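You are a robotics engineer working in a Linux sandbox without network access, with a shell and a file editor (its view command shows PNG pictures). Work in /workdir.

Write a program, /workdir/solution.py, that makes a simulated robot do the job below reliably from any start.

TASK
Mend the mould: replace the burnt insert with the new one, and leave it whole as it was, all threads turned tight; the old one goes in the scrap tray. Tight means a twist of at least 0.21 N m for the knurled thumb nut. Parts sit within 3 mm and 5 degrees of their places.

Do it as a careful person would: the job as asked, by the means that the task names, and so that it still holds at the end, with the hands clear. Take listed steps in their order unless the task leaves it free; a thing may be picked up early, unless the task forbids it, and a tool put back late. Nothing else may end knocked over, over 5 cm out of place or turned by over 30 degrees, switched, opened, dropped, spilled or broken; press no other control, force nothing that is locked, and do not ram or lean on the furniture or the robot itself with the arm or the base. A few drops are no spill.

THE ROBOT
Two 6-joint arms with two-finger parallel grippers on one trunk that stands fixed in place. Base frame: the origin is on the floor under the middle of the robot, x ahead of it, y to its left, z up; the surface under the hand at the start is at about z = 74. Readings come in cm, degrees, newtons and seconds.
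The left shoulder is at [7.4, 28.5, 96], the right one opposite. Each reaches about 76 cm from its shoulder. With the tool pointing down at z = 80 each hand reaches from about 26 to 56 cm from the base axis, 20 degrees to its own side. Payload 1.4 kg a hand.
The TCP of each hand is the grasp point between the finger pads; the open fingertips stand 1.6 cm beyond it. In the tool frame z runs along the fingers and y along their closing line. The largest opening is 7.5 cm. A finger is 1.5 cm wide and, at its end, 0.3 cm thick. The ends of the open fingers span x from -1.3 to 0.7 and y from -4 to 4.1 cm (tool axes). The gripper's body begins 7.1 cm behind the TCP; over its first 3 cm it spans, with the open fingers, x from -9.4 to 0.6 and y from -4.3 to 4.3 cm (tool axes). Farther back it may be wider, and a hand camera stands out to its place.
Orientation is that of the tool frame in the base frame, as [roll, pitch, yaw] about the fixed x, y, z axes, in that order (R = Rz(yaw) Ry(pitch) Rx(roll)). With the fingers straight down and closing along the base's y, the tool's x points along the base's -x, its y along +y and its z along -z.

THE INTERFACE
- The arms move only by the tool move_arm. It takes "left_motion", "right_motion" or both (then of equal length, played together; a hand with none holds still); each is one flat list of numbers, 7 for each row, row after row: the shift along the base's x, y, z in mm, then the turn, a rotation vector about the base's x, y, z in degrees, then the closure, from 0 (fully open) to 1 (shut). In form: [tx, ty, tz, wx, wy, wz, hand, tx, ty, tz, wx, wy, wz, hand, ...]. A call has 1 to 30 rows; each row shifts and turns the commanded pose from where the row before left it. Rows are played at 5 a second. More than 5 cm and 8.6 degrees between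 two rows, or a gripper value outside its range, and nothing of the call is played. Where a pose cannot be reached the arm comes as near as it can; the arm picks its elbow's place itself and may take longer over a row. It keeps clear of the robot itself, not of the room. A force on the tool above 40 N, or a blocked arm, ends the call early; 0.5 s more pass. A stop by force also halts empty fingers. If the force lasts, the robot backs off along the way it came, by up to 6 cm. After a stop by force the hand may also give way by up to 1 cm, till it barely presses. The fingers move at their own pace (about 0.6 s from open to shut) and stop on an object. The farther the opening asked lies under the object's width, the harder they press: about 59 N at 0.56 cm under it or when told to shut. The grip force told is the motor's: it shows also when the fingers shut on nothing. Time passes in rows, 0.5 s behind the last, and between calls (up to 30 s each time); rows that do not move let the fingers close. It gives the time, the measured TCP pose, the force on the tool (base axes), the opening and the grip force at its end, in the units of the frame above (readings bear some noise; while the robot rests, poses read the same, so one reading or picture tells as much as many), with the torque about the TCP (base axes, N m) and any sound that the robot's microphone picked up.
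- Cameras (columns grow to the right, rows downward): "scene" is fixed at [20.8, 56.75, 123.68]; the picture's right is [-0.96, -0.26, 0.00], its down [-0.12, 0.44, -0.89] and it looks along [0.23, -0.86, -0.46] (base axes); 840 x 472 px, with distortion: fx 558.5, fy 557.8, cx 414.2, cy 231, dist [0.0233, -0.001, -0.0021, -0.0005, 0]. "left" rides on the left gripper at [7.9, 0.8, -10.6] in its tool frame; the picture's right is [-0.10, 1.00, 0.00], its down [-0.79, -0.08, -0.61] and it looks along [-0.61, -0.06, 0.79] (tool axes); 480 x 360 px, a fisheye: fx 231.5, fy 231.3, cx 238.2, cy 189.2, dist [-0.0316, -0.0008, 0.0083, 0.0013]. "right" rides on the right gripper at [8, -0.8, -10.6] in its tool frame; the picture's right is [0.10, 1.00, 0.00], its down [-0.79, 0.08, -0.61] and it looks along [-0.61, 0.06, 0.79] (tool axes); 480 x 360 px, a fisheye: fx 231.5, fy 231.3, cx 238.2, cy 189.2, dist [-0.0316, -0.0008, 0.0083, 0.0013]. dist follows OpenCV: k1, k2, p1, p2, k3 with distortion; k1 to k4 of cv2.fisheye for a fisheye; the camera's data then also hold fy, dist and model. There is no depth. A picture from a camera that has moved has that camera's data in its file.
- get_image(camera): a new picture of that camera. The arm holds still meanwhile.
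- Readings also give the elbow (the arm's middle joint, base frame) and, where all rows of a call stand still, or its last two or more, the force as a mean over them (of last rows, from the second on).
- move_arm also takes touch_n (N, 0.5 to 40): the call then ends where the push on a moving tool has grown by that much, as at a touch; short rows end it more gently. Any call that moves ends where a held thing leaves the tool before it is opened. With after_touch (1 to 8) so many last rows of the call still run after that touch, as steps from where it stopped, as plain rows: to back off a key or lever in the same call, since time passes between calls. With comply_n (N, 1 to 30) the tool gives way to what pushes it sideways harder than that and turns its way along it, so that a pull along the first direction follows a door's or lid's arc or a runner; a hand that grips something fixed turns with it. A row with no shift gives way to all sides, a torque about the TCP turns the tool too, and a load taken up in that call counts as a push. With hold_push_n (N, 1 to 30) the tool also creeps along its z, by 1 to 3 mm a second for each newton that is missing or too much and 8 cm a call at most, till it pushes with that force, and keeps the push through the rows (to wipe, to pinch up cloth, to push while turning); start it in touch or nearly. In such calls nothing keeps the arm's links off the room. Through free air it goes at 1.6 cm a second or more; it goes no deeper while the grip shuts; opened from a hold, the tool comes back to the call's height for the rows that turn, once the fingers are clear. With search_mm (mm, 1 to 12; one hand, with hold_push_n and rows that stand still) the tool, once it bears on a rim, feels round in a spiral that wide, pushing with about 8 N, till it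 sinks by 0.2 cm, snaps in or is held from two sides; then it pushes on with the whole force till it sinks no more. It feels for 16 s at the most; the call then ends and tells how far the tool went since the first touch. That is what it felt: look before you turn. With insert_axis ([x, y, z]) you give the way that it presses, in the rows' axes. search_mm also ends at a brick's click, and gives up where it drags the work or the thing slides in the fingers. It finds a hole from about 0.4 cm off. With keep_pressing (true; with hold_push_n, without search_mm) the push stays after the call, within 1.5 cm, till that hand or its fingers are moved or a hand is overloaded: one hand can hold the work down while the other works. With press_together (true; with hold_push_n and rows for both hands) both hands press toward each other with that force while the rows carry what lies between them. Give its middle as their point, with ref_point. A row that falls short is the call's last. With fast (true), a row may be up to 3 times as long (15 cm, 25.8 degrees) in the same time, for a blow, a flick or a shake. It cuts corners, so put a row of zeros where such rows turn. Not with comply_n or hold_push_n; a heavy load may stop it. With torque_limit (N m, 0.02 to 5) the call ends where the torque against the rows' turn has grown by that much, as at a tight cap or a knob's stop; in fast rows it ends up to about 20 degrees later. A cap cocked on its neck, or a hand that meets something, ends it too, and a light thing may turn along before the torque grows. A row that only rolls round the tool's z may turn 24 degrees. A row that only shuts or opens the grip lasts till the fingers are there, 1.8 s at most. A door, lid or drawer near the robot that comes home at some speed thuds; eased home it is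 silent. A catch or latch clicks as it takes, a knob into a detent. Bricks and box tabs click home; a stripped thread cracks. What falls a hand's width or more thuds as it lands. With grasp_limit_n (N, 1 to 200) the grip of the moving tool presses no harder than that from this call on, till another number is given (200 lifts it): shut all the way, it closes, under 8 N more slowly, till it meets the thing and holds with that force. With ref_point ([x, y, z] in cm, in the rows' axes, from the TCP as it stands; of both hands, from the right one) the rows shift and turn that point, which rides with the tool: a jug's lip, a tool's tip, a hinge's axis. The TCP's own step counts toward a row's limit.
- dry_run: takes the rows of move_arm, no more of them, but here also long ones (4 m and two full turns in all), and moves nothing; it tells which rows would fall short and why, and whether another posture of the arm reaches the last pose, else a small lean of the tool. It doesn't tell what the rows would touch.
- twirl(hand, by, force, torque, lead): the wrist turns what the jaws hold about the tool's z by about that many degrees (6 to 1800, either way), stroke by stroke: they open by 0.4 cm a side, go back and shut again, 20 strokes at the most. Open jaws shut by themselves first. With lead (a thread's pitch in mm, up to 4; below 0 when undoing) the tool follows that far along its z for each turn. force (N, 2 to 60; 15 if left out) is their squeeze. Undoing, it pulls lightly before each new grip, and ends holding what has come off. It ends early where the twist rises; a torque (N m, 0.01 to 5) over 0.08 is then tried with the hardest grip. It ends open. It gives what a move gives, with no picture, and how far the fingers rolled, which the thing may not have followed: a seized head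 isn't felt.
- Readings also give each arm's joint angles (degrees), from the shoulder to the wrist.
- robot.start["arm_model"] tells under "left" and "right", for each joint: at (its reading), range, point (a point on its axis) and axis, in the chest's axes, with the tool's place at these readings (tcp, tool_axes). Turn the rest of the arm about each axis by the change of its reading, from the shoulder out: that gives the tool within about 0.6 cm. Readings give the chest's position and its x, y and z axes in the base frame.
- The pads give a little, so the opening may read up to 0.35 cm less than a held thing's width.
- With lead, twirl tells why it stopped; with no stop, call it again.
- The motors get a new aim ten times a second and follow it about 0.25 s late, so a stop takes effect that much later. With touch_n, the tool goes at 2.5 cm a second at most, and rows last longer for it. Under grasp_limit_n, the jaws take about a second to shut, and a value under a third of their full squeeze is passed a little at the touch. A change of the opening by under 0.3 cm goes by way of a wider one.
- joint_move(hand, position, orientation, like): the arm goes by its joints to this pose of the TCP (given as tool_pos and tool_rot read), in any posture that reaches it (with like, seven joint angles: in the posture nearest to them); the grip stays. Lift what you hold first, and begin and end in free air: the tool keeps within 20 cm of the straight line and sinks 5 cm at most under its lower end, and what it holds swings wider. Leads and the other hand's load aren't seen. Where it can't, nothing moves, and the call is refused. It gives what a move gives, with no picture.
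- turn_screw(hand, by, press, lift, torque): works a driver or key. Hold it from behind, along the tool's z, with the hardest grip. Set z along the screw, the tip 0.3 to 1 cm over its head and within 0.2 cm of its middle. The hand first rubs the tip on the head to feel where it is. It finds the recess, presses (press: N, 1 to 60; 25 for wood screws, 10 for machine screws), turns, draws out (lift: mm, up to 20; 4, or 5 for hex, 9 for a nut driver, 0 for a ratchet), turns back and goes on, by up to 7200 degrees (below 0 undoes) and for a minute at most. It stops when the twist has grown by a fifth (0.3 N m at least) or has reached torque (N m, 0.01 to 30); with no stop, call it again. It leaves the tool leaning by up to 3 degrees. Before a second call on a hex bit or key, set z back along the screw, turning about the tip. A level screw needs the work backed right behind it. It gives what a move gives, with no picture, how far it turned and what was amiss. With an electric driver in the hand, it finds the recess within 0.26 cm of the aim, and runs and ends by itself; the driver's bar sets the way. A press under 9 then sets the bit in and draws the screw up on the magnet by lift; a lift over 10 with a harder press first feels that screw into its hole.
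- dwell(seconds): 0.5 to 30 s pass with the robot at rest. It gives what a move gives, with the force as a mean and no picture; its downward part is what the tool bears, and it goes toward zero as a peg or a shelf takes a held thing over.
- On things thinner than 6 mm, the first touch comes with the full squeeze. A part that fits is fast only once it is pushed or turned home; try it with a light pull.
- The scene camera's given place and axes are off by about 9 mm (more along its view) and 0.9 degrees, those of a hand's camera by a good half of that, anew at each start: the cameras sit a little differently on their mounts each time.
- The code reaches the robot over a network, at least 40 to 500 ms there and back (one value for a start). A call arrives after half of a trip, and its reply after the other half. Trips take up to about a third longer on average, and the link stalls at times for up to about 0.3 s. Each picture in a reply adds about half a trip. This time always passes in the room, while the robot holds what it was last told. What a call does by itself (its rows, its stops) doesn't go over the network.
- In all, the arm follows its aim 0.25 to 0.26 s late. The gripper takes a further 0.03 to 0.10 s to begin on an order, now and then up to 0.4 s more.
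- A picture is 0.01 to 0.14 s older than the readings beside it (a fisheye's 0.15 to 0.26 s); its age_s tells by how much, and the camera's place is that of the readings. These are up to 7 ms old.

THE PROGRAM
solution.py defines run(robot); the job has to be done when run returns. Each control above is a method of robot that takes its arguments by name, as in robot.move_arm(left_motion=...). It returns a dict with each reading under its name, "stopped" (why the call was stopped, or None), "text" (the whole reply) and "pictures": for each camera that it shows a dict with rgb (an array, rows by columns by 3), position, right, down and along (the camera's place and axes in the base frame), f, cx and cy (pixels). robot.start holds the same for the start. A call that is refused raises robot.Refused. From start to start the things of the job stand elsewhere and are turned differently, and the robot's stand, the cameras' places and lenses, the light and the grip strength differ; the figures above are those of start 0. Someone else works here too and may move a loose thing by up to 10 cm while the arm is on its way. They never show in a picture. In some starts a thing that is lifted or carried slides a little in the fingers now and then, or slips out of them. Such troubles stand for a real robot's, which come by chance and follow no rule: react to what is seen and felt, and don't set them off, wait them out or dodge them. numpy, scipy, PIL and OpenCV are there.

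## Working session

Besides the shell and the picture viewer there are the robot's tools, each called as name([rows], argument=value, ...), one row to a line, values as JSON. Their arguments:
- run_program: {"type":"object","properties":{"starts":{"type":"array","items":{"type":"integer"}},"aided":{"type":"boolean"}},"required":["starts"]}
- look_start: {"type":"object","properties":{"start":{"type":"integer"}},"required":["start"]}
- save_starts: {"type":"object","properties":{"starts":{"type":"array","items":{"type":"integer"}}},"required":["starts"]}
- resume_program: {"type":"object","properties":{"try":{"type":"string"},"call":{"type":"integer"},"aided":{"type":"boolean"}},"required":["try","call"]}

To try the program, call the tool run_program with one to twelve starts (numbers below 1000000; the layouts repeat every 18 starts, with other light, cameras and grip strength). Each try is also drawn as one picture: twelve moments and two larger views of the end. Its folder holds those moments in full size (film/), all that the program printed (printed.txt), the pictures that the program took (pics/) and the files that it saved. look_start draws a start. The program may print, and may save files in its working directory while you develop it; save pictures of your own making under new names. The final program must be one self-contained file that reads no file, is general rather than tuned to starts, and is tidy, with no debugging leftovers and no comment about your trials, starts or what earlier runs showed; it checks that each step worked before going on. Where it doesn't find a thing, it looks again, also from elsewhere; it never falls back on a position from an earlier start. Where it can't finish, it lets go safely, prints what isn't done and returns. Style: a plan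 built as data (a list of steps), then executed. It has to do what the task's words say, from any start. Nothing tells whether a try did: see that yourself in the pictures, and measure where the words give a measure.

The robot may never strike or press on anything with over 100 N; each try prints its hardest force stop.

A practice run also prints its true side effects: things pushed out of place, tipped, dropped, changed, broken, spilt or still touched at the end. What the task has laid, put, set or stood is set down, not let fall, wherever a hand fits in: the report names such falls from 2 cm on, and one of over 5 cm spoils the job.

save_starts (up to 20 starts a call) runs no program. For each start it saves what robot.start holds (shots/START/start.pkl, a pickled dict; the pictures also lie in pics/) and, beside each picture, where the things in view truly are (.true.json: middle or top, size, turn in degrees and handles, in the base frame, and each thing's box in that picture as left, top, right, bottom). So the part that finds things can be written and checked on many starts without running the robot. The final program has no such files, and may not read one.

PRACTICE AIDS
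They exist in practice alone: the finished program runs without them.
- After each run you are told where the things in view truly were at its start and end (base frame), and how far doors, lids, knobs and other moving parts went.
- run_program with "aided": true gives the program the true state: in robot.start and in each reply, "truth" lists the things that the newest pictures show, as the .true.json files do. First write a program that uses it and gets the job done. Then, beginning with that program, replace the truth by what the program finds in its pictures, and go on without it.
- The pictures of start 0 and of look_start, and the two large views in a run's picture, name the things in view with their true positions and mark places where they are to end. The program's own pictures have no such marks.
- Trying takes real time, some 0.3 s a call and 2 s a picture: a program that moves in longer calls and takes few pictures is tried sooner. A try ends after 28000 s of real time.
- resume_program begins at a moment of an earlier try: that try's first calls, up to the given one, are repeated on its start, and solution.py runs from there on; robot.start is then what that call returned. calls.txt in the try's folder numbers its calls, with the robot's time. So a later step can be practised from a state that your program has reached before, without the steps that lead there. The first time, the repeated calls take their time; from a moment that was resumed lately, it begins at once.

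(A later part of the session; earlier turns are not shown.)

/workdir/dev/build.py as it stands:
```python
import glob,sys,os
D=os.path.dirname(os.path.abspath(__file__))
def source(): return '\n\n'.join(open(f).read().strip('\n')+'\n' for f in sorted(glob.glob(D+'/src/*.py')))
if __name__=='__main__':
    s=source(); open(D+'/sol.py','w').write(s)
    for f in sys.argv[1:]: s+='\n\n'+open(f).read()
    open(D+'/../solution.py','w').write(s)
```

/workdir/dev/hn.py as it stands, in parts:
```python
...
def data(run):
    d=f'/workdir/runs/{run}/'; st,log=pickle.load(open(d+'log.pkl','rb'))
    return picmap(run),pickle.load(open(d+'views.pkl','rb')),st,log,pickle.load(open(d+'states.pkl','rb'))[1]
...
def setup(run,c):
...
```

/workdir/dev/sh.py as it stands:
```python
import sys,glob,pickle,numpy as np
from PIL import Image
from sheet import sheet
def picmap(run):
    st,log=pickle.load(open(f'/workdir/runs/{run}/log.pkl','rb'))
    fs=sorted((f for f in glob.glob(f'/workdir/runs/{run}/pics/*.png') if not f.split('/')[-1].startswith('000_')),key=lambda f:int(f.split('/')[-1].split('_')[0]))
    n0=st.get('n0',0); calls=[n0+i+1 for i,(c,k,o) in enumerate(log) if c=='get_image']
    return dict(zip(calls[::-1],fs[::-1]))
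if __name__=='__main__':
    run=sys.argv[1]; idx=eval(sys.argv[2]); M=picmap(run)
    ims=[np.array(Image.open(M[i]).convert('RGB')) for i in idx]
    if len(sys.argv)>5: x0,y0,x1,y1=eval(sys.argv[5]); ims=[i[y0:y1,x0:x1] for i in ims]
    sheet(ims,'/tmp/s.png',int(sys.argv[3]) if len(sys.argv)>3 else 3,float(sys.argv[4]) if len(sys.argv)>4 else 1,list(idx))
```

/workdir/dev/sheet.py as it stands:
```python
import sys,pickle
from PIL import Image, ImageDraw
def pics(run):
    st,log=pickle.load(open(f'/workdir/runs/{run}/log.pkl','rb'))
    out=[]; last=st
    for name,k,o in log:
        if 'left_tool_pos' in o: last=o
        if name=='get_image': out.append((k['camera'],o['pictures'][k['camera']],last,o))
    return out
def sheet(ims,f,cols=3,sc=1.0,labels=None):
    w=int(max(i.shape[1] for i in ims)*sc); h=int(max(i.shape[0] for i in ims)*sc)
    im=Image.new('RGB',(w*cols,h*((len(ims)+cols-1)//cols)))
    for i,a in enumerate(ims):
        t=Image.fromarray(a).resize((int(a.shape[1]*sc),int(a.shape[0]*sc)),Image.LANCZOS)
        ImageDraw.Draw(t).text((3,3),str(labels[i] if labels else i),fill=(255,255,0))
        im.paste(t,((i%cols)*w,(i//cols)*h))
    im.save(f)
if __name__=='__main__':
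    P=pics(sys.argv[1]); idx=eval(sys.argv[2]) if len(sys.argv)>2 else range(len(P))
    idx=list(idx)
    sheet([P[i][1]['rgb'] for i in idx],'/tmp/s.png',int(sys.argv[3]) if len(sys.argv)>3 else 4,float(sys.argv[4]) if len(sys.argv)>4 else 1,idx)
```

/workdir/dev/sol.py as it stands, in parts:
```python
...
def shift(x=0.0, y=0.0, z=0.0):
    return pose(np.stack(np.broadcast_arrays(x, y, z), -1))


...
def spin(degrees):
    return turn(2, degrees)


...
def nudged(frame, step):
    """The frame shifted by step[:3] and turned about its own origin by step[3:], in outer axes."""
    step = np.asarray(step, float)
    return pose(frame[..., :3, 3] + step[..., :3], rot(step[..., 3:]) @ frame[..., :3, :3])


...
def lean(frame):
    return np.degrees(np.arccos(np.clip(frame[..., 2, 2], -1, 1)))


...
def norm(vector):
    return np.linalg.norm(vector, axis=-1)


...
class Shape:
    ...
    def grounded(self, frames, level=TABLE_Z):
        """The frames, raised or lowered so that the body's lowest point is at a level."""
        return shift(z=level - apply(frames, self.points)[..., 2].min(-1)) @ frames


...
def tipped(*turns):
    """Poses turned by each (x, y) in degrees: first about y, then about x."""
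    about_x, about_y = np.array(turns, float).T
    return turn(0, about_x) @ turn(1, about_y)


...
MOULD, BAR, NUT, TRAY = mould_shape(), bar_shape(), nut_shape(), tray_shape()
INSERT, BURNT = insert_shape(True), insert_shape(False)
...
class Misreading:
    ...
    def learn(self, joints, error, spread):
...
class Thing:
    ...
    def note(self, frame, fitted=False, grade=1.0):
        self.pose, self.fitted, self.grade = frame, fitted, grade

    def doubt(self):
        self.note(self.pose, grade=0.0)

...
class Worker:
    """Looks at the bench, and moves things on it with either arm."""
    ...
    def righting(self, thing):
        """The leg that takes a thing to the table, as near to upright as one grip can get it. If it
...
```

run_program(starts=[340,338,348,349,350,351,352,353,354,355,356,357], aided=true)

```text
start 340: the program ran to its end; ended at 1882 s after 926 calls; force stops 0; side effects: none; picture: runs/027_start340/film.png
truly, at the start (base frame, cm): insert middle [44.4, -4.5, 78.0], turned -90.0 degrees; insert middle [37.6, -18.4, 76.0], turned 87.0 degrees; insert middle [44.4, -19.5, 78.0], turned -90.0 degrees; insert middle [50.6, -4.5, 78.0], turned 90.0 degrees; insert middle [50.6, -12.0, 78.0], turned 90.0 degrees; insert middle [50.6, -19.5, 78.0], turned 90.0 degrees; clamp bar middle [47.5, -12.0, 80.3], turned -90.0 degrees; knurled thumb nut middle [47.5, 0.8, 80.1], turned -90.0 degrees; knurled thumb nut middle [47.5, -24.8, 80.1], turned -90.0 degrees; burnt insert middle [44.4, -12.0, 78.0], turned -90.0 degrees; mould scrap top [40.4, 12.4, 74.4], turned -86.0 degrees; jaw pad middle [25.5, 13.0, 75.7], turned -87.0 degrees; scrap tray middle [40.4, 12.4, 75.5], turned -86.0 degrees; black-tipped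 post strap middle [45.3, -65.5, 75.9], turned 0.0 degrees; pasted negative plate middle [45.3, -73.5, 81.6], turned 0.0 degrees; pasted negative plate middle [45.3, -77.1, 81.6], turned 0.0 degrees
truly, at the end (base frame, cm): insert middle [44.4, -4.5, 78.0], turned -90.0 degrees; insert middle [44.4, -12.1, 78.0], turned -90.0 degrees; insert middle [44.4, -19.5, 78.0], turned -90.0 degrees; insert middle [50.6, -4.5, 78.0], turned 90.0 degrees; insert middle [50.6, -12.0, 78.0], turned 90.0 degrees; insert middle [50.6, -19.5, 78.0], turned 90.0 degrees; clamp bar middle [47.4, -12.0, 80.3], turned -90.0 degrees; knurled thumb nut middle [25.7, 37.6, 75.4], turned -46.0 degrees; knurled thumb nut middle [47.5, -33.9, 75.0], turned -77.0 degrees; burnt insert middle [40.7, 12.7, 76.4], turned -41.0 degrees; mould scrap top [40.4, 12.4, 74.4], turned -86.0 degrees; jaw pad middle [25.5, 13.0, 75.7], turned -87.0 degrees; scrap tray middle [40.4, 12.4, 75.5], turned -86.0 degrees; black-tipped post strap middle [45.3, -65.5, 75.9], turned 0.0 degrees; lock pin middle [34.0, 68.1, 75.6], turned -90.0 degrees; pasted negative plate middle [45.3, -73.5, 81.6], turned 0.0 degrees
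Trying to screw the left nut tight: the left nut slipped out of the fingers.
Trying to screw the left nut tight: the left nut does not stay upright.
Trying to screw the left nut tight: the left nut does not stay upright.
solution.py:2082: RuntimeWarning: invalid value encountered in arcsin
  def pz(T): return f"{T[:3,3]} yaw {heading(T):.0f} tilt {-np.degrees(np.arcsin(T[2,0])):.0f}"
Trying to screw the left nut tight: the left nut does not stay upright.
Trying to screw the left nut tight: the left nut does not stay upright.
Trying to screw the left nut tight: the left nut does not stay upright.
Trying to screw the left nut tight: the left nut does not stay upright.
Trying to screw the left nut tight: the left nut does not stay upright.
Trying to screw the left nut tight: the left nut does not stay upright.
Trying to screw the left nut tight: the left nut does not stay upright.
FAILED at screw the left nut tight

start 338: the program ran to its end; ended at 957 s after 430 calls; force stops 0; side effects: none; picture: runs/027_start338/film.png
truly, at the start (base frame, cm): insert middle [44.4, 0.5, 78.0], turned -90.0 degrees; insert middle [39.6, -25.5, 76.0], turned -127.0 degrees; insert middle [44.4, -14.5, 78.0], turned -90.0 degrees; insert middle [50.6, 0.5, 78.0], turned 90.0 degrees; insert middle [50.6, -7.0, 78.0], turned 90.0 degrees; insert middle [50.6, -14.5, 78.0], turned 90.0 degrees; clamp bar middle [47.5, -7.0, 80.3], turned -90.0 degrees; knurled thumb nut middle [47.5, 5.8, 80.1], turned -90.0 degrees; knurled thumb nut middle [47.5, -19.8, 80.1], turned -90.0 degrees; burnt insert middle [44.4, -7.0, 78.0], turned -90.0 degrees; mould scrap top [47.4, 22.1, 74.4], turned -104.0 degrees; jaw pad middle [25.5, 18.0, 75.7], turned -87.0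 degrees; scrap tray middle [47.4, 22.1, 75.5], turned -104.0 degrees
truly, at the end (base frame, cm): insert middle [44.4, 0.5, 78.0], turned -90.0 degrees; insert middle [44.4, -6.9, 78.0], turned -90.0 degrees; insert middle [44.4, -14.5, 78.0], turned -90.0 degrees; insert middle [50.6, 0.5, 78.0], turned 90.0 degrees; insert middle [50.6, -7.0, 78.0], turned 90.0 degrees; insert middle [50.6, -14.5, 78.0], turned 90.0 degrees; clamp bar middle [47.5, -7.0, 80.3], turned -90.0 degrees; knurled thumb nut middle [47.5, 5.8, 80.1], turned -25.0 degrees; knurled thumb nut middle [47.5, -19.8, 80.1], turned -17.0 degrees; burnt insert middle [47.0, 22.1, 76.4], turned -89.0 degrees; mould scrap top [47.4, 22.1, 74.4], turned -104.0 degrees; jaw pad middle [25.5, 18.0, 75.7], turned -87.0 degrees; scrap tray middle [47.4, 22.1, 75.5], turned -104.0 degrees; black-tipped post strap middle [45.3, -60.5, 75.9], turned 0.0 degrees; pasted negative plate middle [45.3, -68.5, 81.6], turned 0.0 degrees; pasted negative plate middle [45.3, -72.1, 81.6], turned 0.0 degrees
The left nut is turned with 0.49 N m.
The right nut is turned with 0.50 N m.
done

start 348: the program ran to its end; ended at 935 s after 409 calls; force stops 0; side effects: none; picture: runs/027_start348/film.png
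truly, at the start (base frame, cm): insert middle [44.4, 5.5, 78.0], turned -90.0 degrees; insert middle [52.1, -25.7, 76.0], turned 160.0 degrees; insert middle [44.4, -9.5, 78.0], turned -90.0 degrees; insert middle [50.6, 5.5, 78.0], turned 90.0 degrees; insert middle [50.6, -2.0, 78.0], turned 90.0 degrees; insert middle [50.6, -9.5, 78.0], turned 90.0 degrees; clamp bar middle [47.5, -2.0, 80.3], turned -90.0 degrees; knurled thumb nut middle [47.5, 10.8, 80.1], turned -90.0 degrees; knurled thumb nut middle [47.5, -14.8, 80.1], turned -90.0 degrees; burnt insert middle [44.4, -2.0, 78.0], turned -90.0 degrees; mould scrap top [39.0, 20.3, 74.4], turned -93.0 degrees; jaw pad middle [25.5, 23.0, 75.7], turned -87.0 degrees; scrap tray middle [39.0, 20.3, 75.5], turned -93.0 degrees
truly, at the end (base frame, cm): insert middle [44.4, 5.5, 78.0], turned -90.0 degrees; insert middle [44.5, -2.1, 78.0], turned -90.0 degrees; insert middle [44.4, -9.5, 78.0], turned -90.0 degrees; insert middle [50.6, 5.5, 78.0], turned 90.0 degrees; insert middle [50.6, -2.0, 78.0], turned 90.0 degrees; insert middle [50.6, -9.5, 78.0], turned 90.0 degrees; clamp bar middle [47.6, -2.1, 80.3], turned -90.0 degrees; knurled thumb nut middle [47.5, 10.8, 80.1], turned -22.0 degrees; knurled thumb nut middle [47.5, -14.8, 80.1], turned 7.0 degrees; burnt insert middle [39.0, 20.2, 76.4], turned 163.0 degrees; mould scrap top [39.0, 20.3, 74.4], turned -93.0 degrees; jaw pad middle [25.5, 23.0, 75.7], turned -87.0 degrees; scrap tray middle [39.0, 20.3, 75.5], turned -93.0 degrees; black-tipped post strap middle [45.3, -55.5, 75.9], turned 0.0 degrees; pasted negative plate middle [45.3, -63.5, 81.6], turned 0.0 degrees; pasted negative plate middle [45.3, -67.1, 81.6], turned 0.0 degrees
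The left nut is turned with 0.46 N m.
The right nut is turned with 0.59 N m.
done

start 349: the program ran to its end; ended at 956 s after 413 calls; force stops 0; side effects: none; picture: runs/027_start349/film.png
truly, at the start (base frame, cm): insert middle [44.4, 5.5, 78.0], turned -90.0 degrees; insert middle [32.6, 7.8, 76.0], turned 75.0 degrees; insert middle [44.4, -9.5, 78.0], turned -90.0 degrees; insert middle [50.6, 5.5, 78.0], turned 90.0 degrees; insert middle [50.6, -2.0, 78.0], turned 90.0 degrees; insert middle [50.6, -9.5, 78.0], turned 90.0 degrees; clamp bar middle [47.5, -2.0, 80.3], turned -90.0 degrees; knurled thumb nut middle [47.5, 10.8, 80.1], turned -90.0 degrees; knurled thumb nut middle [47.5, -14.8, 80.1], turned -90.0 degrees; burnt insert middle [44.4, -2.0, 78.0], turned -90.0 degrees; mould scrap top [39.4, 27.9, 74.4], turned -117.0 degrees; pasted negative plate middle [45.3, -63.5, 81.6], turned 0.0 degrees; black-tipped post strap middle [45.3, -55.5, 75.9], turned 0.0 degrees; jaw pad middle [25.5, 23.0, 75.7], turned -87.0 degrees; pasted negative plate middle [45.3, -67.1, 81.6], turned 0.0 degrees; scrap tray middle [39.4, 27.9, 75.5], turned -117.0 degrees
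truly, at the end (base frame, cm): insert middle [44.4, 5.5, 78.0], turned -90.0 degrees; insert middle [44.4, -2.1, 78.0], turned -91.0 degrees; insert middle [44.4, -9.5, 78.0], turned -90.0 degrees; insert middle [50.6, 5.5, 78.0], turned 90.0 degrees; insert middle [50.6, -2.0, 78.0], turned 90.0 degrees; insert middle [50.6, -9.5, 78.0], turned 90.0 degrees; clamp bar middle [47.4, -2.1, 80.3], turned -90.0 degrees; knurled thumb nut middle [47.5, 10.8, 80.1], turned -24.0 degrees; knurled thumb nut middle [47.5, -14.8, 80.1], turned 0.0 degrees; burnt insert middle [39.3, 28.2, 76.4], turned 2.0 degrees; mould scrap top [39.4, 27.9, 74.4], turned -117.0 degrees; jaw pad middle [25.5, 23.0, 75.7], turned -87.0 degrees; scrap tray middle [39.4, 27.9, 75.5], turned -117.0 degrees; black-tipped post strap middle [45.3, -55.5, 75.9], turned 0.0 degrees; pasted negative plate middle [45.3, -63.5, 81.6], turned 0.0 degrees; pasted negative plate middle [45.3, -67.1, 81.6], turned 0.0 degrees
The left nut is turned with 0.54 N m.
The right nut is turned with 0.51 N m.
done

start 350: the program ran to its end; ended at 1153 s after 446 calls; force stops 0; side effects: none; picture: runs/027_start350/film.png
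truly, at the start (base frame, cm): insert middle [44.4, -4.5, 78.0], turned -90.0 degrees; insert middle [42.1, -34.0, 76.0], turned 64.0 degrees; insert middle [44.4, -19.5, 78.0], turned -90.0 degrees; insert middle [50.6, -4.5, 78.0], turned 90.0 degrees; insert middle [50.6, -12.0, 78.0], turned 90.0 degrees; insert middle [50.6, -19.5, 78.0], turned 90.0 degrees; clamp bar middle [47.5, -12.0, 80.3], turned -90.0 degrees; knurled thumb nut middle [47.5, 0.8, 80.1], turned -90.0 degrees; knurled thumb nut middle [47.5, -24.8, 80.1], turned -90.0 degrees; burnt insert middle [44.4, -12.0, 78.0], turned -90.0 degrees; mould scrap top [57.2, 14.5, 74.4], turned -80.0 degrees; lock pin middle [34.0, 68.1, 75.6], turned -90.0 degrees; jaw pad middle [25.5, 13.0, 75.7], turned -87.0 degrees; jaw pad middle [44.5, 68.5, 75.7], turned -90.0 degrees; leaflet middle [67.8, -18.0, 87.3], turned -95.0 degrees; gripper jaw middle [54.0, 68.5, 78.6], turned -90.0 degrees
truly, at the end (base frame, cm): insert middle [44.4, -4.5, 78.0], turned -90.0 degrees; insert middle [44.3, -12.0, 78.0], turned -90.0 degrees; insert middle [44.4, -19.5, 78.0], turned -90.0 degrees; insert middle [50.6, -4.5, 78.0], turned 90.0 degrees; insert middle [50.6, -12.0, 78.0], turned 90.0 degrees; insert middle [50.6, -19.5, 78.0], turned 90.0 degrees; clamp bar middle [47.4, -12.1, 80.3], turned -90.0 degrees; knurled thumb nut middle [47.5, 0.8, 80.1], turned -99.0 degrees; knurled thumb nut middle [47.5, -24.8, 80.1], turned -13.0 degrees; burnt insert middle [57.2, 14.4, 76.4], turned -80.0 degrees; mould scrap top [57.2, 14.5, 74.4], turned -80.0 degrees; jaw pad middle [25.5, 13.0, 75.7], turned -87.0 degrees; lock pin middle [34.0, 68.1, 75.6], turned -90.0 degrees; jaw pad middle [44.5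, 68.5, 75.7], turned -90.0 degrees; scrap tray middle [57.2, 14.5, 75.5], turned -80.0 degrees; black-tipped post strap middle [45.3, -65.5, 75.9], turned 0.0 degrees
The left nut is turned with 0.58 N m.
The right nut is turned with 0.50 N m.
done

start 351: the program ran to its end; ended at 1103 s after 429 calls; force stops 0; side effects: none; picture: runs/027_start351/film.png
truly, at the start (base frame, cm): insert middle [44.4, -9.5, 78.0], turned -90.0 degrees; insert middle [29.1, -36.0, 76.0], turned 31.0 degrees; insert middle [44.4, -24.5, 78.0], turned -90.0 degrees; insert middle [50.6, -9.5, 78.0], turned 90.0 degrees; insert middle [50.6, -17.0, 78.0], turned 90.0 degrees; insert middle [50.6, -24.5, 78.0], turned 90.0 degrees; clamp bar middle [47.5, -17.0, 80.3], turned -90.0 degrees; knurled thumb nut middle [47.5, -4.2, 80.1], turned -90.0 degrees; knurled thumb nut middle [47.5, -29.8, 80.1], turned -90.0 degrees; burnt insert middle [44.4, -17.0, 78.0], turned -90.0 degrees; mould scrap top [50.4, 15.1, 74.4], turned -65.0 degrees; jaw pad middle [25.5, 8.0, 75.7], turned -87.0 degrees; scrap tray middle [50.4, 15.1, 75.5], turned -65.0 degrees
truly, at the end (base frame, cm): insert middle [44.4, -9.5, 78.0], turned -90.0 degrees; insert middle [44.4, -17.0, 78.0], turned -90.0 degrees; insert middle [44.4, -24.5, 78.0], turned -90.0 degrees; insert middle [50.6, -9.5, 78.0], turned 90.0 degrees; insert middle [50.6, -17.0, 78.0], turned 90.0 degrees; insert middle [50.6, -24.5, 78.0], turned 90.0 degrees; clamp bar middle [47.5, -16.9, 80.3], turned -90.0 degrees; knurled thumb nut middle [47.5, -4.2, 80.1], turned -6.0 degrees; knurled thumb nut middle [47.5, -29.8, 80.1], turned -8.0 degrees; burnt insert middle [50.6, 15.3, 76.4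], turned 145.0 degrees; mould scrap top [50.4, 15.1, 74.4], turned -65.0 degrees; jaw pad middle [25.5, 8.0, 75.7], turned -87.0 degrees; jaw pad middle [44.5, 63.5, 75.7], turned -90.0 degrees; scrap tray middle [50.4, 15.1, 75.5], turned -65.0 degrees; gripper jaw middle [54.0, 63.5, 78.6], turned -90.0 degrees
The left nut is turned with 0.51 N m.
The right nut is turned with 0.50 N m.
done

start 352: the program ran to its end; ended at 1001 s after 457 calls; force stops 0; side effects: none; picture: runs/027_start352/film.png
truly, at the start (base frame, cm): insert middle [49.4, -9.5, 78.0], turned -90.0 degrees; insert middle [53.1, -48.5, 76.0], turned 101.0 degrees; insert middle [49.4, -24.5, 78.0], turned -90.0 degrees; insert middle [55.6, -9.5, 78.0], turned 90.0 degrees; insert middle [55.6, -17.0, 78.0], turned 90.0 degrees; insert middle [55.6, -24.5, 78.0], turned 90.0 degrees; clamp bar middle [52.5, -17.0, 80.3], turned -90.0 degrees; knurled thumb nut middle [52.5, -4.2, 80.1], turned -90.0 degrees; knurled thumb nut middle [52.5, -29.8, 80.1], turned -90.0 degrees; burnt insert middle [49.4, -17.0, 78.0], turned -90.0 degrees; mould scrap top [46.6, 8.2, 74.4], turned -106.0 degrees; jaw pad middle [30.5, 8.0, 75.7], turned -87.0 degrees; scrap tray middle [46.6, 8.2, 75.5], turned -106.0 degrees
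truly, at the end (base frame, cm): insert middle [49.4, -9.5, 78.0], turned -90.0 degrees; insert middle [49.4, -17.1, 78.0], turned -90.0 degrees; insert middle [49.4, -24.5, 78.0], turned -90.0 degrees; insert middle [55.6, -9.5, 78.0], turned 90.0 degrees; insert middle [55.6, -17.0, 78.0], turned 90.0 degrees; insert middle [55.6, -24.5, 78.0], turned 90.0 degrees; clamp bar middle [52.6, -17.0, 80.3], turned -90.0 degrees; knurled thumb nut middle [52.5, -4.2, 80.1], turned 31.0 degrees; knurled thumb nut middle [52.5, -29.8, 80.1], turned -16.0 degrees; burnt insert middle [46.8, 7.6, 76.4], turned -46.0 degrees; mould scrap top [46.6, 8.2, 74.4], turned -106.0 degrees; jaw pad middle [30.5, 8.0, 75.7], turned -87.0 degrees; lock pin middle [39.0, 63.1, 75.6], turned -90.0 degrees; scrap tray middle [46.6, 8.2, 75.5], turned -106.0 degrees; jaw pad middle [49.5, 63.5, 75.7], turned -90.0 degrees
The left nut is turned with 0.46 N m.
The right nut is turned with 0.52 N m.
done

start 353: the program ran to its end; ended at 1067 s after 425 calls; force stops 0; side effects: none; picture: runs/027_start353/film.png
truly, at the start (base frame, cm): insert middle [44.4, -4.5, 78.0], turned -90.0 degrees; insert middle [28.1, -24.0, 76.0], turned 139.0 degrees; insert middle [44.4, -19.5, 78.0], turned -90.0 degrees; insert middle [50.6, -4.5, 78.0], turned 90.0 degrees; insert middle [50.6, -12.0, 78.0], turned 90.0 degrees; insert middle [50.6, -19.5, 78.0], turned 90.0 degrees; clamp bar middle [47.5, -12.0, 80.3], turned -90.0 degrees; knurled thumb nut middle [47.5, 0.8, 80.1], turned -90.0 degrees; knurled thumb nut middle [47.5, -24.8, 80.1], turned -90.0 degrees; burnt insert middle [44.4, -12.0, 78.0], turned -90.0 degrees; mould scrap top [51.4, 12.0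, 74.4], turned 117.0 degrees; jaw pad middle [25.5, 13.0, 75.7], turned -87.0 degrees; scrap tray middle [51.4, 12.0, 75.5], turned 117.0 degrees
truly, at the end (base frame, cm): insert middle [44.4, -4.5, 78.0], turned -90.0 degrees; insert middle [44.4, -12.0, 78.0], turned -90.0 degrees; insert middle [44.4, -19.5, 78.0], turned -90.0 degrees; insert middle [50.6, -4.5, 78.0], turned 90.0 degrees; insert middle [50.6, -12.0, 78.0], turned 90.0 degrees; insert middle [50.6, -19.5, 78.0], turned 90.0 degrees; clamp bar middle [47.5, -11.9, 80.3], turned -90.0 degrees; knurled thumb nut middle [47.5, 0.8, 80.1], turned -13.0 degrees; knurled thumb nut middle [47.5, -24.8, 80.1], turned -16.0 degrees; burnt insert middle [51.5, 11.9, 76.4], turned 12.0 degrees; mould scrap top [51.4, 12.0, 74.4], turned 117.0 degrees; jaw pad middle [25.5, 13.0, 75.7], turned -87.0 degrees; scrap tray middle [51.4, 12.0, 75.5], turned 117.0 degrees; black-tipped post strap middle [45.3, -65.5, 75.9], turned 0.0 degrees; jaw pad middle [44.5, 68.5, 75.7], turned -90.0 degrees
The left nut is turned with 0.50 N m.
The right nut is turned with 0.49 N m.
done

start 354: the program ran to its end; ended at 1041 s after 421 calls; force stops 0; side effects: none; picture: runs/027_start354/film.png
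truly, at the start (base frame, cm): insert middle [44.4, -4.5, 78.0], turned -90.0 degrees; insert middle [43.0, -32.7, 76.0], turned -2.0 degrees; insert middle [44.4, -19.5, 78.0], turned -90.0 degrees; insert middle [50.6, -4.5, 78.0], turned 90.0 degrees; insert middle [50.6, -12.0, 78.0], turned 90.0 degrees; insert middle [50.6, -19.5, 78.0], turned 90.0 degrees; clamp bar middle [47.5, -12.0, 80.3], turned -90.0 degrees; knurled thumb nut middle [47.5, 0.8, 80.1], turned -90.0 degrees; knurled thumb nut middle [47.5, -24.8, 80.1], turned -90.0 degrees; burnt insert middle [44.4, -12.0, 78.0], turned -90.0 degrees; mould scrap top [42.4, 12.2, 74.4], turned -80.0 degrees; jaw pad middle [25.5, 13.0, 75.7], turned -87.0 degrees; scrap tray middle [42.4, 12.2, 75.5], turned -80.0 degrees; black-tipped post strap middle [45.3, -65.5, 75.9], turned 0.0 degrees; pasted negative plate middle [45.3, -73.5, 81.6], turned 0.0 degrees; pasted negative plate middle [45.3, -77.1, 81.6], turned 0.0 degrees
truly, at the end (base frame, cm): insert middle [44.4, -4.5, 78.0], turned -90.0 degrees; insert middle [44.4, -12.0, 78.0], turned -90.0 degrees; insert middle [44.4, -19.5, 78.0], turned -90.0 degrees; insert middle [50.6, -4.5, 78.0], turned 90.0 degrees; insert middle [50.6, -12.0, 78.0], turned 90.0 degrees; insert middle [50.6, -19.5, 78.0], turned 90.0 degrees; clamp bar middle [47.5, -12.1, 80.3], turned -90.0 degrees; knurled thumb nut middle [47.5, 0.8, 80.1], turned -92.0 degrees; knurled thumb nut middle [47.5, -24.8, 80.1], turned -20.0 degrees; burnt insert middle [42.8, 12.5, 76.4], turned -35.0 degrees; mould scrap top [42.4, 12.2, 74.4], turned -80.0 degrees; jaw pad middle [25.5, 13.0, 75.7], turned -87.0 degrees; scrap tray middle [42.4, 12.2, 75.5], turned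 -80.0 degrees; black-tipped post strap middle [45.3, -65.5, 75.9], turned 0.0 degrees; jaw pad middle [44.5, 68.5, 75.7], turned -90.0 degrees; pasted negative plate middle [45.3, -73.5, 81.6], turned 0.0 degrees
The left nut is turned with 0.51 N m.
The right nut is turned with 0.52 N m.
done

start 355: the program ran to its end; ended at 922 s after 411 calls; force stops 0; side effects: none; picture: runs/027_start355/film.png
truly, at the start (base frame, cm): insert middle [44.4, 5.5, 78.0], turned -90.0 degrees; insert middle [33.0, -1.9, 76.0], turned 51.0 degrees; insert middle [44.4, -9.5, 78.0], turned -90.0 degrees; insert middle [50.6, 5.5, 78.0], turned 90.0 degrees; insert middle [50.6, -2.0, 78.0], turned 90.0 degrees; insert middle [50.6, -9.5, 78.0], turned 90.0 degrees; clamp bar middle [47.5, -2.0, 80.3], turned -90.0 degrees; knurled thumb nut middle [47.5, 10.8, 80.1], turned -90.0 degrees; knurled thumb nut middle [47.5, -14.8, 80.1], turned -90.0 degrees; burnt insert middle [44.4, -2.0, 78.0], turned -90.0 degrees; mould scrap top [40.1, 27.0, 74.4], turned -111.0 degrees; jaw pad middle [25.5, 23.0, 75.7], turned -87.0 degrees; scrap tray middle [40.1, 27.0, 75.5], turned -111.0 degrees; lock pin middle [34.0, 78.1, 75.6], turned -90.0 degrees
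truly, at the end (base frame, cm): insert middle [44.4, 5.5, 78.0], turned -90.0 degrees; insert middle [44.4, -2.1, 78.0], turned -90.0 degrees; insert middle [44.4, -9.5, 78.0], turned -90.0 degrees; insert middle [50.6, 5.5, 78.0], turned 90.0 degrees; insert middle [50.6, -2.0, 78.0], turned 90.0 degrees; insert middle [50.6, -9.5, 78.0], turned 90.0 degrees; clamp bar middle [47.4, -2.1, 80.3], turned -90.0 degrees; knurled thumb nut middle [47.5, 10.8, 80.1], turned -25.0 degrees; knurled thumb nut middle [47.5, -14.8, 80.1], turned -1.0 degrees; burnt insert middle [40.0, 27.1, 76.4], turned -96.0 degrees; mould scrap top [40.1, 27.0, 74.4], turned -111.0 degrees; jaw pad middle [25.5, 23.0, 75.7], turned -87.0 degrees; scrap tray middle [40.1, 27.0, 75.5], turned -111.0 degrees; black-tipped post strap middle [45.3, -55.5, 75.9], turned 0.0 degrees; pasted negative plate middle [45.3, -63.5, 81.6], turned 0.0 degrees; pasted negative plate middle [45.3, -67.1, 81.6], turned 0.0 degrees
The left nut is turned with 0.49 N m.
The right nut is turned with 0.47 N m.
done

start 356: the program ran to its end; ended at 1028 s after 416 calls; force stops 0; side effects: none; picture: runs/027_start356/film.png
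truly, at the start (base frame, cm): insert middle [44.4, 0.5, 78.0], turned -90.0 degrees; insert middle [39.6, -25.5, 76.0], turned -127.0 degrees; insert middle [44.4, -14.5, 78.0], turned -90.0 degrees; insert middle [50.6, 0.5, 78.0], turned 90.0 degrees; insert middle [50.6, -7.0, 78.0], turned 90.0 degrees; insert middle [50.6, -14.5, 78.0], turned 90.0 degrees; clamp bar middle [47.5, -7.0, 80.3], turned -90.0 degrees; knurled thumb nut middle [47.5, 5.8, 80.1], turned -90.0 degrees; knurled thumb nut middle [47.5, -19.8, 80.1], turned -90.0 degrees; burnt insert middle [44.4, -7.0, 78.0], turned -90.0 degrees; mould scrap top [47.4, 22.1, 74.4], turned -104.0 degrees; jaw pad middle [25.5, 18.0, 75.7], turned -87.0 degrees; scrap tray middle [47.4, 22.1, 75.5], turned -104.0 degrees
truly, at the end (base frame, cm): insert middle [44.4, 0.5, 78.0], turned -90.0 degrees; insert middle [44.4, -7.0, 78.0], turned -90.0 degrees; insert middle [44.4, -14.5, 78.0], turned -90.0 degrees; insert middle [50.6, 0.5, 78.0], turned 90.0 degrees; insert middle [50.6, -7.0, 78.0], turned 90.0 degrees; insert middle [50.6, -14.5, 78.0], turned 90.0 degrees; clamp bar middle [47.6, -7.1, 80.3], turned -90.0 degrees; knurled thumb nut middle [47.5, 5.8, 80.1], turned -28.0 degrees; knurled thumb nut middle [47.5, -19.8, 80.1], turned 2.0 degrees; burnt insert middle [47.2, 22.2, 76.4], turned -179.0 degrees; mould scrap top [47.4, 22.1, 74.4], turned -104.0 degrees; jaw pad middle [25.5, 18.0, 75.7], turned -87.0 degrees; scrap tray middle [47.4, 22.1, 75.5], turned -104.0 degrees; black-tipped post strap middle [45.3, -60.5, 75.9], turned 0.0 degrees; pasted negative plate middle [45.3, -68.5, 81.6], turned 0.0 degrees; lock pin middle [34.0, 73.1, 75.6], turned -90.0 degrees
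The left nut is turned with 0.61 N m.
The right nut is turned with 0.55 N m.
done

start 357: the program ran to its end; ended at 1043 s after 451 calls; force stops 0; side effects: none; picture: runs/027_start357/film.png
truly, at the start (base frame, cm): insert middle [44.4, -4.5, 78.0], turned -90.0 degrees; insert middle [61.0, -17.7, 76.0], turned -48.0 degrees; insert middle [44.4, -19.5, 78.0], turned -90.0 degrees; insert middle [50.6, -4.5, 78.0], turned 90.0 degrees; insert middle [50.6, -12.0, 78.0], turned 90.0 degrees; insert middle [50.6, -19.5, 78.0], turned 90.0 degrees; clamp bar middle [47.5, -12.0, 80.3], turned -90.0 degrees; knurled thumb nut middle [47.5, 0.8, 80.1], turned -90.0 degrees; knurled thumb nut middle [47.5, -24.8, 80.1], turned -90.0 degrees; burnt insert middle [44.4, -12.0, 78.0], turned -90.0 degrees; mould scrap top [49.4, 16.8, 74.4], turned -65.0 degrees; jaw pad middle [25.5, 13.0, 75.7], turned -87.0 degrees; scrap tray middle [49.4, 16.8, 75.5], turned -65.0 degrees
truly, at the end (base frame, cm): insert middle [44.4, -4.5, 78.0], turned -90.0 degrees; insert middle [44.4, -12.0, 78.0], turned -90.0 degrees; insert middle [44.4, -19.5, 78.0], turned -90.0 degrees; insert middle [50.6, -4.5, 78.0], turned 90.0 degrees; insert middle [50.6, -12.0, 78.0], turned 90.0 degrees; insert middle [50.6, -19.5, 78.0], turned 90.0 degrees; clamp bar middle [47.6, -12.0, 80.3], turned -90.0 degrees; knurled thumb nut middle [47.5, 0.8, 80.1], turned -37.0 degrees; knurled thumb nut middle [47.5, -24.8, 80.1], turned -16.0 degrees; burnt insert middle [49.6, 16.9, 76.4], turned -20.0 degrees; mould scrap top [49.4, 16.8, 74.4], turned -65.0 degrees; jaw pad middle [25.5, 13.0, 75.7], turned -87.0 degrees; scrap tray middle [49.4,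 16.8, 75.5], turned -65.0 degrees; lock pin middle [34.0, 68.1, 75.6], turned -90.0 degrees; black-tipped post strap middle [45.3, -65.5, 75.9], turned 0.0 degrees; jaw pad middle [44.5, 68.5, 75.7], turned -90.0 degrees
The left nut is turned with 0.61 N m.
The right nut is turned with 0.46 N m.
done
```

```bash
cd /workdir/dev && grep -a -n "righting\|set_down\|locate\|TROUBLE\|clasp\|lower\|lift ->" ../runs/027_start340/trace.txt | awk -F: '$1>228' | cut -c1-215 | head -64
```

```text
229: 629.5 c291 locate -> left nut  False 0.00  < T0.76 L0.81> [left nut true [47.5, -33.9, 75.0] yaw -77.0 tilt 0 est-true [ 0.24 34.67  8.39] lean 0.6]
231: 634.0 c293 locate -> left nut  False 0.00  <> [left nut true [47.5, -33.9, 75.0] yaw -77.0 tilt 0 est-true [ 0.24 34.67  8.39] lean 0.6]
233: 637.1 c295 locate -> left nut  False 0.00  <> [left nut true [47.5, -33.9, 75.0] yaw -77.0 tilt 0 est-true [ 0.24 34.67  8.39] lean 0.6]
235: 643.7 c298 locate -> left nut  False 0.00  < T0.54 T0.52 L0.84 L0.62> [left nut true [47.5, -33.9, 75.0] yaw -77.0 tilt 0 est-true [ 0.24 34.67  8.39] lean 0.6]
237: 646.8 c300 locate -> left nut  True 0.79  < T0.78 T0.41 L0.92 L0.56> [left nut true [22.3, 39.8, 75.5] yaw -31.0 tilt 90 est-true [ 0.2   1.03 -0.12] lean 91.2]
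239: 654.4 c303 locate -> left nut  True 0.88  < N0.76 N0.66 N0.32 L0.92 L0.73 L0.48> [left nut true [22.3, 39.8, 75.5] yaw -31.0 tilt 90 est-true [-0.11 -0.02 -0.09] lean 90.3]
241: 654.4 c303 righting -> left nut left cost 0.9 from [25.34 40.85 76.22] yaw 70 tilt 10 to [26.51 40.59 76.18] yaw 70 tilt 10 lean 90>90
244: 664.4 c306   locate -> left nut  True 0.86  < A0.89 N0.75 N0.57 L0.89 L0.72> [left nut true [22.3, 39.8, 75.5] yaw -31.0 tilt 90 est-true [-0.11 -0.1  -0.1 ] lean 91.5]
247: 671.5 c309   locate -> left nut  True 0.90  < A0.90 N0.76 N0.72 L0.93 L0.85> [left nut true [22.3, 39.8, 75.5] yaw -31.0 tilt 90 est-true [-0.12  0.01 -0.13] lean 90.4]
249: 678.2 c311 clasp -> w 2.95 51.5N [left nut true [22.3, 39.8, 75.4] yaw -30.0 tilt 90 est-true [-0.12  0.01 -0.03] lean 90.4]
251: 681.2 c313 lift -> True [left nut true [22.0, 39.8, 78.1] yaw -30.0 tilt 90 est-true [-0.1  -0.03  0.02] lean 90.6]
252: 681.2 c313 set_down left nut [26.   40.   75.37] yaw 55 tilt 90
254: 687.9 c317   lower -> [0] -0.07 off [-0.34 -0.1  -0.07 -0.12  0.42 -0.32] F [-1.5 -1.3 11.4]
256: 689.9 c319   locate -> left nut  True 0.84  < N0.72 L0.87> [left nut true [23.3, 39.3, 75.5] yaw -32.0 tilt 90 est-true [-0.09  0.09 -0.11] lean 89.8]
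258: 694.0 c322 locate -> left nut  True 0.87  < N0.70 L0.90> [left nut true [23.3, 39.3, 75.5] yaw -32.0 tilt 90 est-true [-0.01 -0.05 -0.14] lean 90.0]
259: 694.0 c322 righting -> left nut left cost 2.9 from [26.35 40.32 76.21] yaw 55 tilt 0 to [26.46 38.65 76.21] yaw 55 tilt -0 lean 90>90
262: 698.7 c325   locate -> left nut  True 0.88  < A0.88 N0.71 L0.91> [left nut true [23.3, 39.3, 75.5] yaw -32.0 tilt 90 est-true [-0.08  0.01 -0.13] lean 89.8]
265: 702.6 c327   locate -> left nut  True 0.89  < A0.91 N0.78 L0.92> [left nut true [23.3, 39.3, 75.5] yaw -32.0 tilt 90 est-true [-0.07 -0.01 -0.12] lean 90.9]
267: 709.5 c329 clasp -> w 2.78 50.2N [left nut true [23.3, 39.3, 75.4] yaw -32.0 tilt 90 est-true [-0.07 -0.01 -0.02] lean 90.9]
269: 712.5 c331 lift -> True [left nut true [23.3, 39.4, 78.2] yaw -32.0 tilt 90 est-true [-0.08 -0.07 -0.07] lean 90.8]
270: 712.5 c331 set_down left nut [26.   38.   75.36] yaw 55 tilt 90
272: 719.5 c335   lower -> [0] -0.05 off [-0.21  0.11 -0.05  0.08  0.25 -0.22] F [-1.2  0.   9.9]
274: 721.5 c337   locate -> left nut  True 0.90  < N0.77 L0.93> [left nut true [23.5, 37.6, 75.5] yaw -31.0 tilt 90 est-true [-0.06 -0.08 -0.12] lean 91.0]
275: 721.5 c337 righting -> left nut left cost 0.8 from [26.64 38.93 76.21] yaw 56 tilt 5 to [26.68 39.   76.19] yaw 56 tilt 6 lean 91>90
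278: 725.9 c340   locate -> left nut  True 0.86  < A0.89 N0.80 L0.89> [left nut true [23.5, 37.6, 75.5] yaw -31.0 tilt 90 est-true [-0.03 -0.06 -0.13] lean 89.7]
281: 730.2 c342   locate -> left nut  True 0.87  < A0.90 N0.73 L0.90> [left nut true [23.5, 37.6, 75.5] yaw -31.0 tilt 90 est-true [-0.02 -0.02 -0.1 ] lean 89.5]
283: 736.7 c344 clasp -> w 2.81 50.2N [left nut true [23.6, 37.5, 75.5] yaw -32.0 tilt 90 est-true [-0.12  0.08 -0.1 ] lean 89.5]
285: 739.8 c346 lift -> True [left nut true [23.5, 37.6, 78.3] yaw -31.0 tilt 90 est-true [-0.03  0.03 -0.04] lean 89.4]
286: 739.8 c346 set_down left nut [26.   38.   75.36] yaw 56 tilt 90
288: 746.9 c350   lower -> [0] -0.01 off [-0.34 -0.1  -0.01 -0.01  0.57 -0.1 ] F [-0.4 -0.8 14. ]
290: 748.9 c352   locate -> left nut  True 0.86  < N0.76 L0.90> [left nut true [22.3, 38.0, 75.4] yaw -31.0 tilt 90 est-true [-0.03 -0.05 -0.03] lean 90.3]
291: 748.9 c352 righting -> left nut left cost 0.9 from [25.3  39.02 76.18] yaw 69 tilt 10 to [26.51 38.58 76.18] yaw 69 tilt 10 lean 90>90
294: 757.9 c355   locate -> left nut  True 0.88  < A0.91 N0.77 L0.91> [left nut true [22.3, 38.0, 75.4] yaw -31.0 tilt 90 est-true [-0.   -0.06 -0.03] lean 90.6]
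297: 762.2 c357   locate -> left nut  True 0.86  < A0.89 N0.76 L0.89> [left nut true [22.3, 38.0, 75.4] yaw -31.0 tilt 90 est-true [-0.06 -0.02 -0.02] lean 91.3]
299: 769.2 c359 clasp -> w 2.94 50.8N [left nut true [22.3, 38.0, 75.4] yaw -30.0 tilt 90 est-true [-0.06 -0.02 -0.02] lean 91.3]
301: 772.2 c361 lift -> True [left nut true [22.2, 38.0, 78.1] yaw -30.0 tilt 90 est-true [-0.12  0.02  0.  ] lean 91.4]
302: 772.2 c361 set_down left nut [26.   38.   75.37] yaw 54 tilt 90
304: 779.5 c365   lower -> [0] -0.06 off [-0.33 -0.03 -0.06  0.06  0.43 -0.21] F [-1.6 -0.9 12.4]
306: 781.5 c367   locate -> left nut  True 0.85  < N0.73 L0.88> [left nut true [23.3, 37.6, 75.4] yaw -33.0 tilt 90 est-true [-0.05 -0.03 -0.04] lean 89.4]
307: 781.5 c367 TROUBLE the left nut does not stay upright
310: 784.7 c368 righting -> left nut left cost 4.2 from [26.55 39.11 76.23] yaw 52 tilt -5 to [26.85 39.1  76.22] yaw 52 tilt -6 lean 89>90
313: 788.8 c371   locate -> left nut  True 0.87  < A0.86 N0.79 L0.90> [left nut true [23.3, 37.6, 75.4] yaw -33.0 tilt 90 est-true [-0.22 -0.16 -0.03] lean 90.3]
316: 796.0 c374   locate -> left nut  True 0.86  < A0.88 N0.76 L0.89> [left nut true [23.3, 37.6, 75.4] yaw -33.0 tilt 90 est-true [-0.14 -0.15 -0.03] lean 90.4]
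318: 803.5 c376 clasp -> w 2.74 50.1N [left nut true [23.4, 37.5, 75.4] yaw -34.0 tilt 90 est-true [-0.24 -0.05 -0.03] lean 90.4]
320: 806.5 c378 lift -> True [left nut true [23.2, 37.4, 78.1] yaw -34.0 tilt 90 est-true [-0.14 -0.08 -0.06] lean 90.8]
321: 806.5 c378 set_down left nut [26.   38.   75.36] yaw 52 tilt 90
323: 813.5 c382   lower -> [0] -0.06 off [ 0.08  0.16 -0.06  0.25 -0.27 -0.13] F [0.1 0.8 6.7]
325: 815.5 c384   locate -> left nut  True 0.86  < N0.71 L0.89> [left nut true [23.7, 37.7, 75.4] yaw -34.0 tilt 90 est-true [-0.19 -0.1   0.01] lean 90.3]
326: 815.5 c384 righting -> left nut left cost 2.5 from [26.77 39.06 76.26] yaw 51 tilt -0 to [26.81 39.02 76.21] yaw 51 tilt -0 lean 90>90
329: 819.7 c387   locate -> left nut  True 0.84  < A0.86 N0.74 L0.87> [left nut true [23.7, 37.7, 75.4] yaw -34.0 tilt 90 est-true [-0.1  -0.01 -0.03] lean 89.6]
332: 823.7 c389   locate -> left nut  True 0.86  < A0.89 N0.70 L0.88> [left nut true [23.7, 37.7, 75.4] yaw -34.0 tilt 90 est-true [-0.13  0.01 -0.01] lean 89.2]
334: 831.1 c391 clasp -> w 2.75 50.3N [left nut true [23.7, 37.7, 75.4] yaw -34.0 tilt 90 est-true [-0.13  0.01 -0.01] lean 89.2]
336: 834.2 c393 lift -> True [left nut true [23.5, 37.7, 78.2] yaw -34.0 tilt 90 est-true [-0.07 -0.01 -0.03] lean 89.3]
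337: 834.2 c393 set_down left nut [26.   38.   75.36] yaw 51 tilt 90
339: 841.0 c397   lower -> [0] -0.01 off [ 0.04  0.05 -0.01  0.43 -0.24 -0.13] F [ 0.2 -0.1  9.4]
341: 843.0 c399   locate -> left nut  True 0.86  < N0.74 L0.89> [left nut true [23.7, 37.6, 75.4] yaw -35.0 tilt 90 est-true [-0.07 -0.06 -0.02] lean 91.1]
342: 843.0 c399 righting -> left nut left cost 2.7 from [26.9  39.   76.23] yaw 52 tilt -1 to [26.8  39.03 76.21] yaw 52 tilt -0 lean 91>90
345: 847.5 c402   locate -> left nut  True 0.86  < A0.89 N0.74 L0.89> [left nut true [23.7, 37.6, 75.4] yaw -35.0 tilt 90 est-true [-0.09  0.   -0.02] lean 89.7]
348: 854.4 c405   locate -> left nut  True 0.90  < A0.93 N0.73 L0.91> [left nut true [23.7, 37.6, 75.4] yaw -35.0 tilt 90 est-true [-0.09 -0.01 -0.01] lean 89.8]
350: 861.5 c407 clasp -> w 2.73 50.2N [left nut true [23.8, 37.6, 75.4] yaw -35.0 tilt 90 est-true [-0.19 -0.01 -0.01] lean 89.8]
352: 864.6 c409 lift -> True [left nut true [23.7, 37.6, 78.1] yaw -35.0 tilt 90 est-true [-0.11 -0.04  0.  ] lean 89.8]
353: 864.6 c409 set_down left nut [26.   38.   75.36] yaw 52 tilt 90
355: 871.5 c413   lower -> [0] -0.06 off [ 0.02  0.13 -0.06  0.38 -0.34 -0.28] F [-0.4  0.4  9.1]
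357: 873.5 c415   locate -> left nut  True 0.84  < N0.68 L0.87> [left nut true [23.7, 37.7, 75.4] yaw -34.0 tilt 90 est-true [-0.18 -0.06 -0.02] lean 89.5]
```

```bash
cd /workdir/dev && cat > r1.py <<'E'
"""offline: repeated righting from many fallen poses"""
import sys; sys.path.insert(0,'/workdir/dev')
import os; os.chdir('/workdir/dev')
from hn import *
run='026_start340'
M,views,st,log,states=data(run)
sc,v,arm,T=setup(run,300)
class R:
    start=st; Refused=Exception
w=Worker(R()); w.scene=sc
S=states[max(states)][2]
for a,x in zip(w.arms,S['arms']):
    a.mount=x[0]; seen=x[4]; a.misreading.seen=seen[:-1]; a.misreading.learn(*seen[-1])
sc.nuts[1].pose=None; sc.nuts[1].doubt()
def settle(th,f):
    l=float(lean(f)); sh=th.shape
    up=f[:3,2]; ax=np.cross([0,0,1],up); ax=ax/(norm(ax)+1e-9)
    if sh is NUT: to=0 if l<28 else 47 if l<70 else 90 if l<125 else 180
    elif sh is INSERT: to=0 if l<30 else 90 if l<135 else 180
    else: to=0 if l<45 else 108
    return sh.grounded(nudged(f,np.r_[0,0,0,ax*(to-l)]))
def trial(th,x,y,yaw,fall):
    th.note(th.shape.grounded(shift(x,y,0)@spin(yaw)@tipped(fall)[0])); out=[]; t=time.process_time()
    for i in range(4):
        if lean(th.pose)<4: break
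        try: l=w.righting(th)
        except Trouble: out.append('X'); break
        tl=lambda T:-np.degrees(np.arcsin(T[2,0]))
        out.append(f"{l.arm.side[0]}{l.cost:.0f} t{tl(l.source@l.grip):.0f}>{tl(l.goal@l.grip):.0f} lean{lean(l.goal):.0f}@{l.goal[0,3]:.0f},{l.goal[1,3]:.0f}")
        th.note(settle(th,l.goal))
    print(th.name[:5],(x,y),yaw,fall,'OK ' if lean(th.pose)<4 else 'BAD',' | '.join(out),f"{time.process_time()-t:.1f}s",flush=True)
if __name__=='__main__':
    th={'n':sc.nuts[1],'i':sc.spare,'b':sc.bar}[sys.argv[1]]
    for x,y in eval(sys.argv[2]):
        for fall in eval(sys.argv[4]):
            for yaw in eval(sys.argv[3]): trial(th,x,y,yaw,fall)
E
(timeout 500 python3 r1.py n "[(22.3,39.8),(40,30)]" "[0,60,120,180,240,300]" "[(0,90)]" > /tmp/a.txt 2>&1 & timeout 500 python3 r1.py n "[(32,-8),(58,-10)]" "[0,60,120,180,240,300]" "[(0,90)]" > /tmp/b.txt 2>&1; wait); cat /tmp/a.txt /tmp/b.txt | cut -c1-200 | head -40
```

```text
left  (22.3, 39.8) 0 (0, 90) OK  l17 t-36>44 lean10@26,40 0.5s
left  (22.3, 39.8) 60 (0, 90) BAD l2 t10>10 lean90@26,40 | l1 t6>6 lean90@26,40 | l1 t6>6 lean90@26,40 | l1 t6>6 lean90@26,40 5.2s
left  (22.3, 39.8) 120 (0, 90) BAD l13 t-33>-20 lean90@26,40 | l3 t18>18 lean90@26,40 | l3 t18>18 lean90@26,40 | l3 t18>18 lean90@26,40 3.7s
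left  (22.3, 39.8) 180 (0, 90) BAD l20 t-24>-24 lean90@26,40 | l10 t-24>-24 lean90@26,40 | l10 t-24>-24 lean90@26,40 | l10 t-24>-24 lean90@26,40 2.1s
left  (22.3, 39.8) 240 (0, 90) BAD l9 t-25>-10 lean90@28,40 | l10 t6>6 lean90@28,40 | l1 t6>6 lean90@28,40 | l1 t6>6 lean90@28,40 4.6s
left  (22.3, 39.8) 300 (0, 90) OK  l18 t-36>44 lean10@26,40 0.3s
left  (40, 30) 0 (0, 90) OK  l13 t-24>48 lean18@40,30 0.5s
left  (40, 30) 60 (0, 90) OK  l13 t-30>42 lean18@40,30 0.5s
left  (40, 30) 120 (0, 90) OK  l15 t-36>44 lean10@40,30 0.4s
left  (40, 30) 180 (0, 90) OK  l19 t48>-32 lean10@40,30 0.4s
left  (40, 30) 240 (0, 90) OK  l19 t48>-32 lean10@40,30 0.4s
left  (40, 30) 300 (0, 90) OK  l13 t-24>48 lean18@40,30 0.5s
left  (32, -8) 0 (0, 90) OK  r7 t6>6 lean90@32,-32 | r14 t-24>48 lean18@32,-32 3.1s
left  (32, -8) 60 (0, 90) OK  r19 t-24>48 lean18@32,-32 0.8s
left  (32, -8) 120 (0, 90) OK  r19 t-30>42 lean18@32,-32 1.0s
left  (32, -8) 180 (0, 90) OK  r16 t6>6 lean90@32,-32 | r14 t48>-32 lean10@32,-32 2.0s
left  (32, -8) 240 (0, 90) OK  r25 t42>-38 lean10@32,-32 0.4s
left  (32, -8) 300 (0, 90) OK  r19 t-24>48 lean18@32,-32 0.4s
left  (58, -10) 0 (0, 90) BAD X 0.7s
left  (58, -10) 60 (0, 90) BAD X 0.8s
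left  (58, -10) 120 (0, 90) BAD X 0.8s
left  (58, -10) 180 (0, 90) BAD X 0.8s
left  (58, -10) 240 (0, 90) BAD X 0.8s
left  (58, -10) 300 (0, 90) BAD r21 t20>20 lean90@56,-34 | r4 t18>18 lean90@54,-34 | r2 t12>12 lean90@54,-34 | r2 t12>12 lean90@54,-34 3.5s
```

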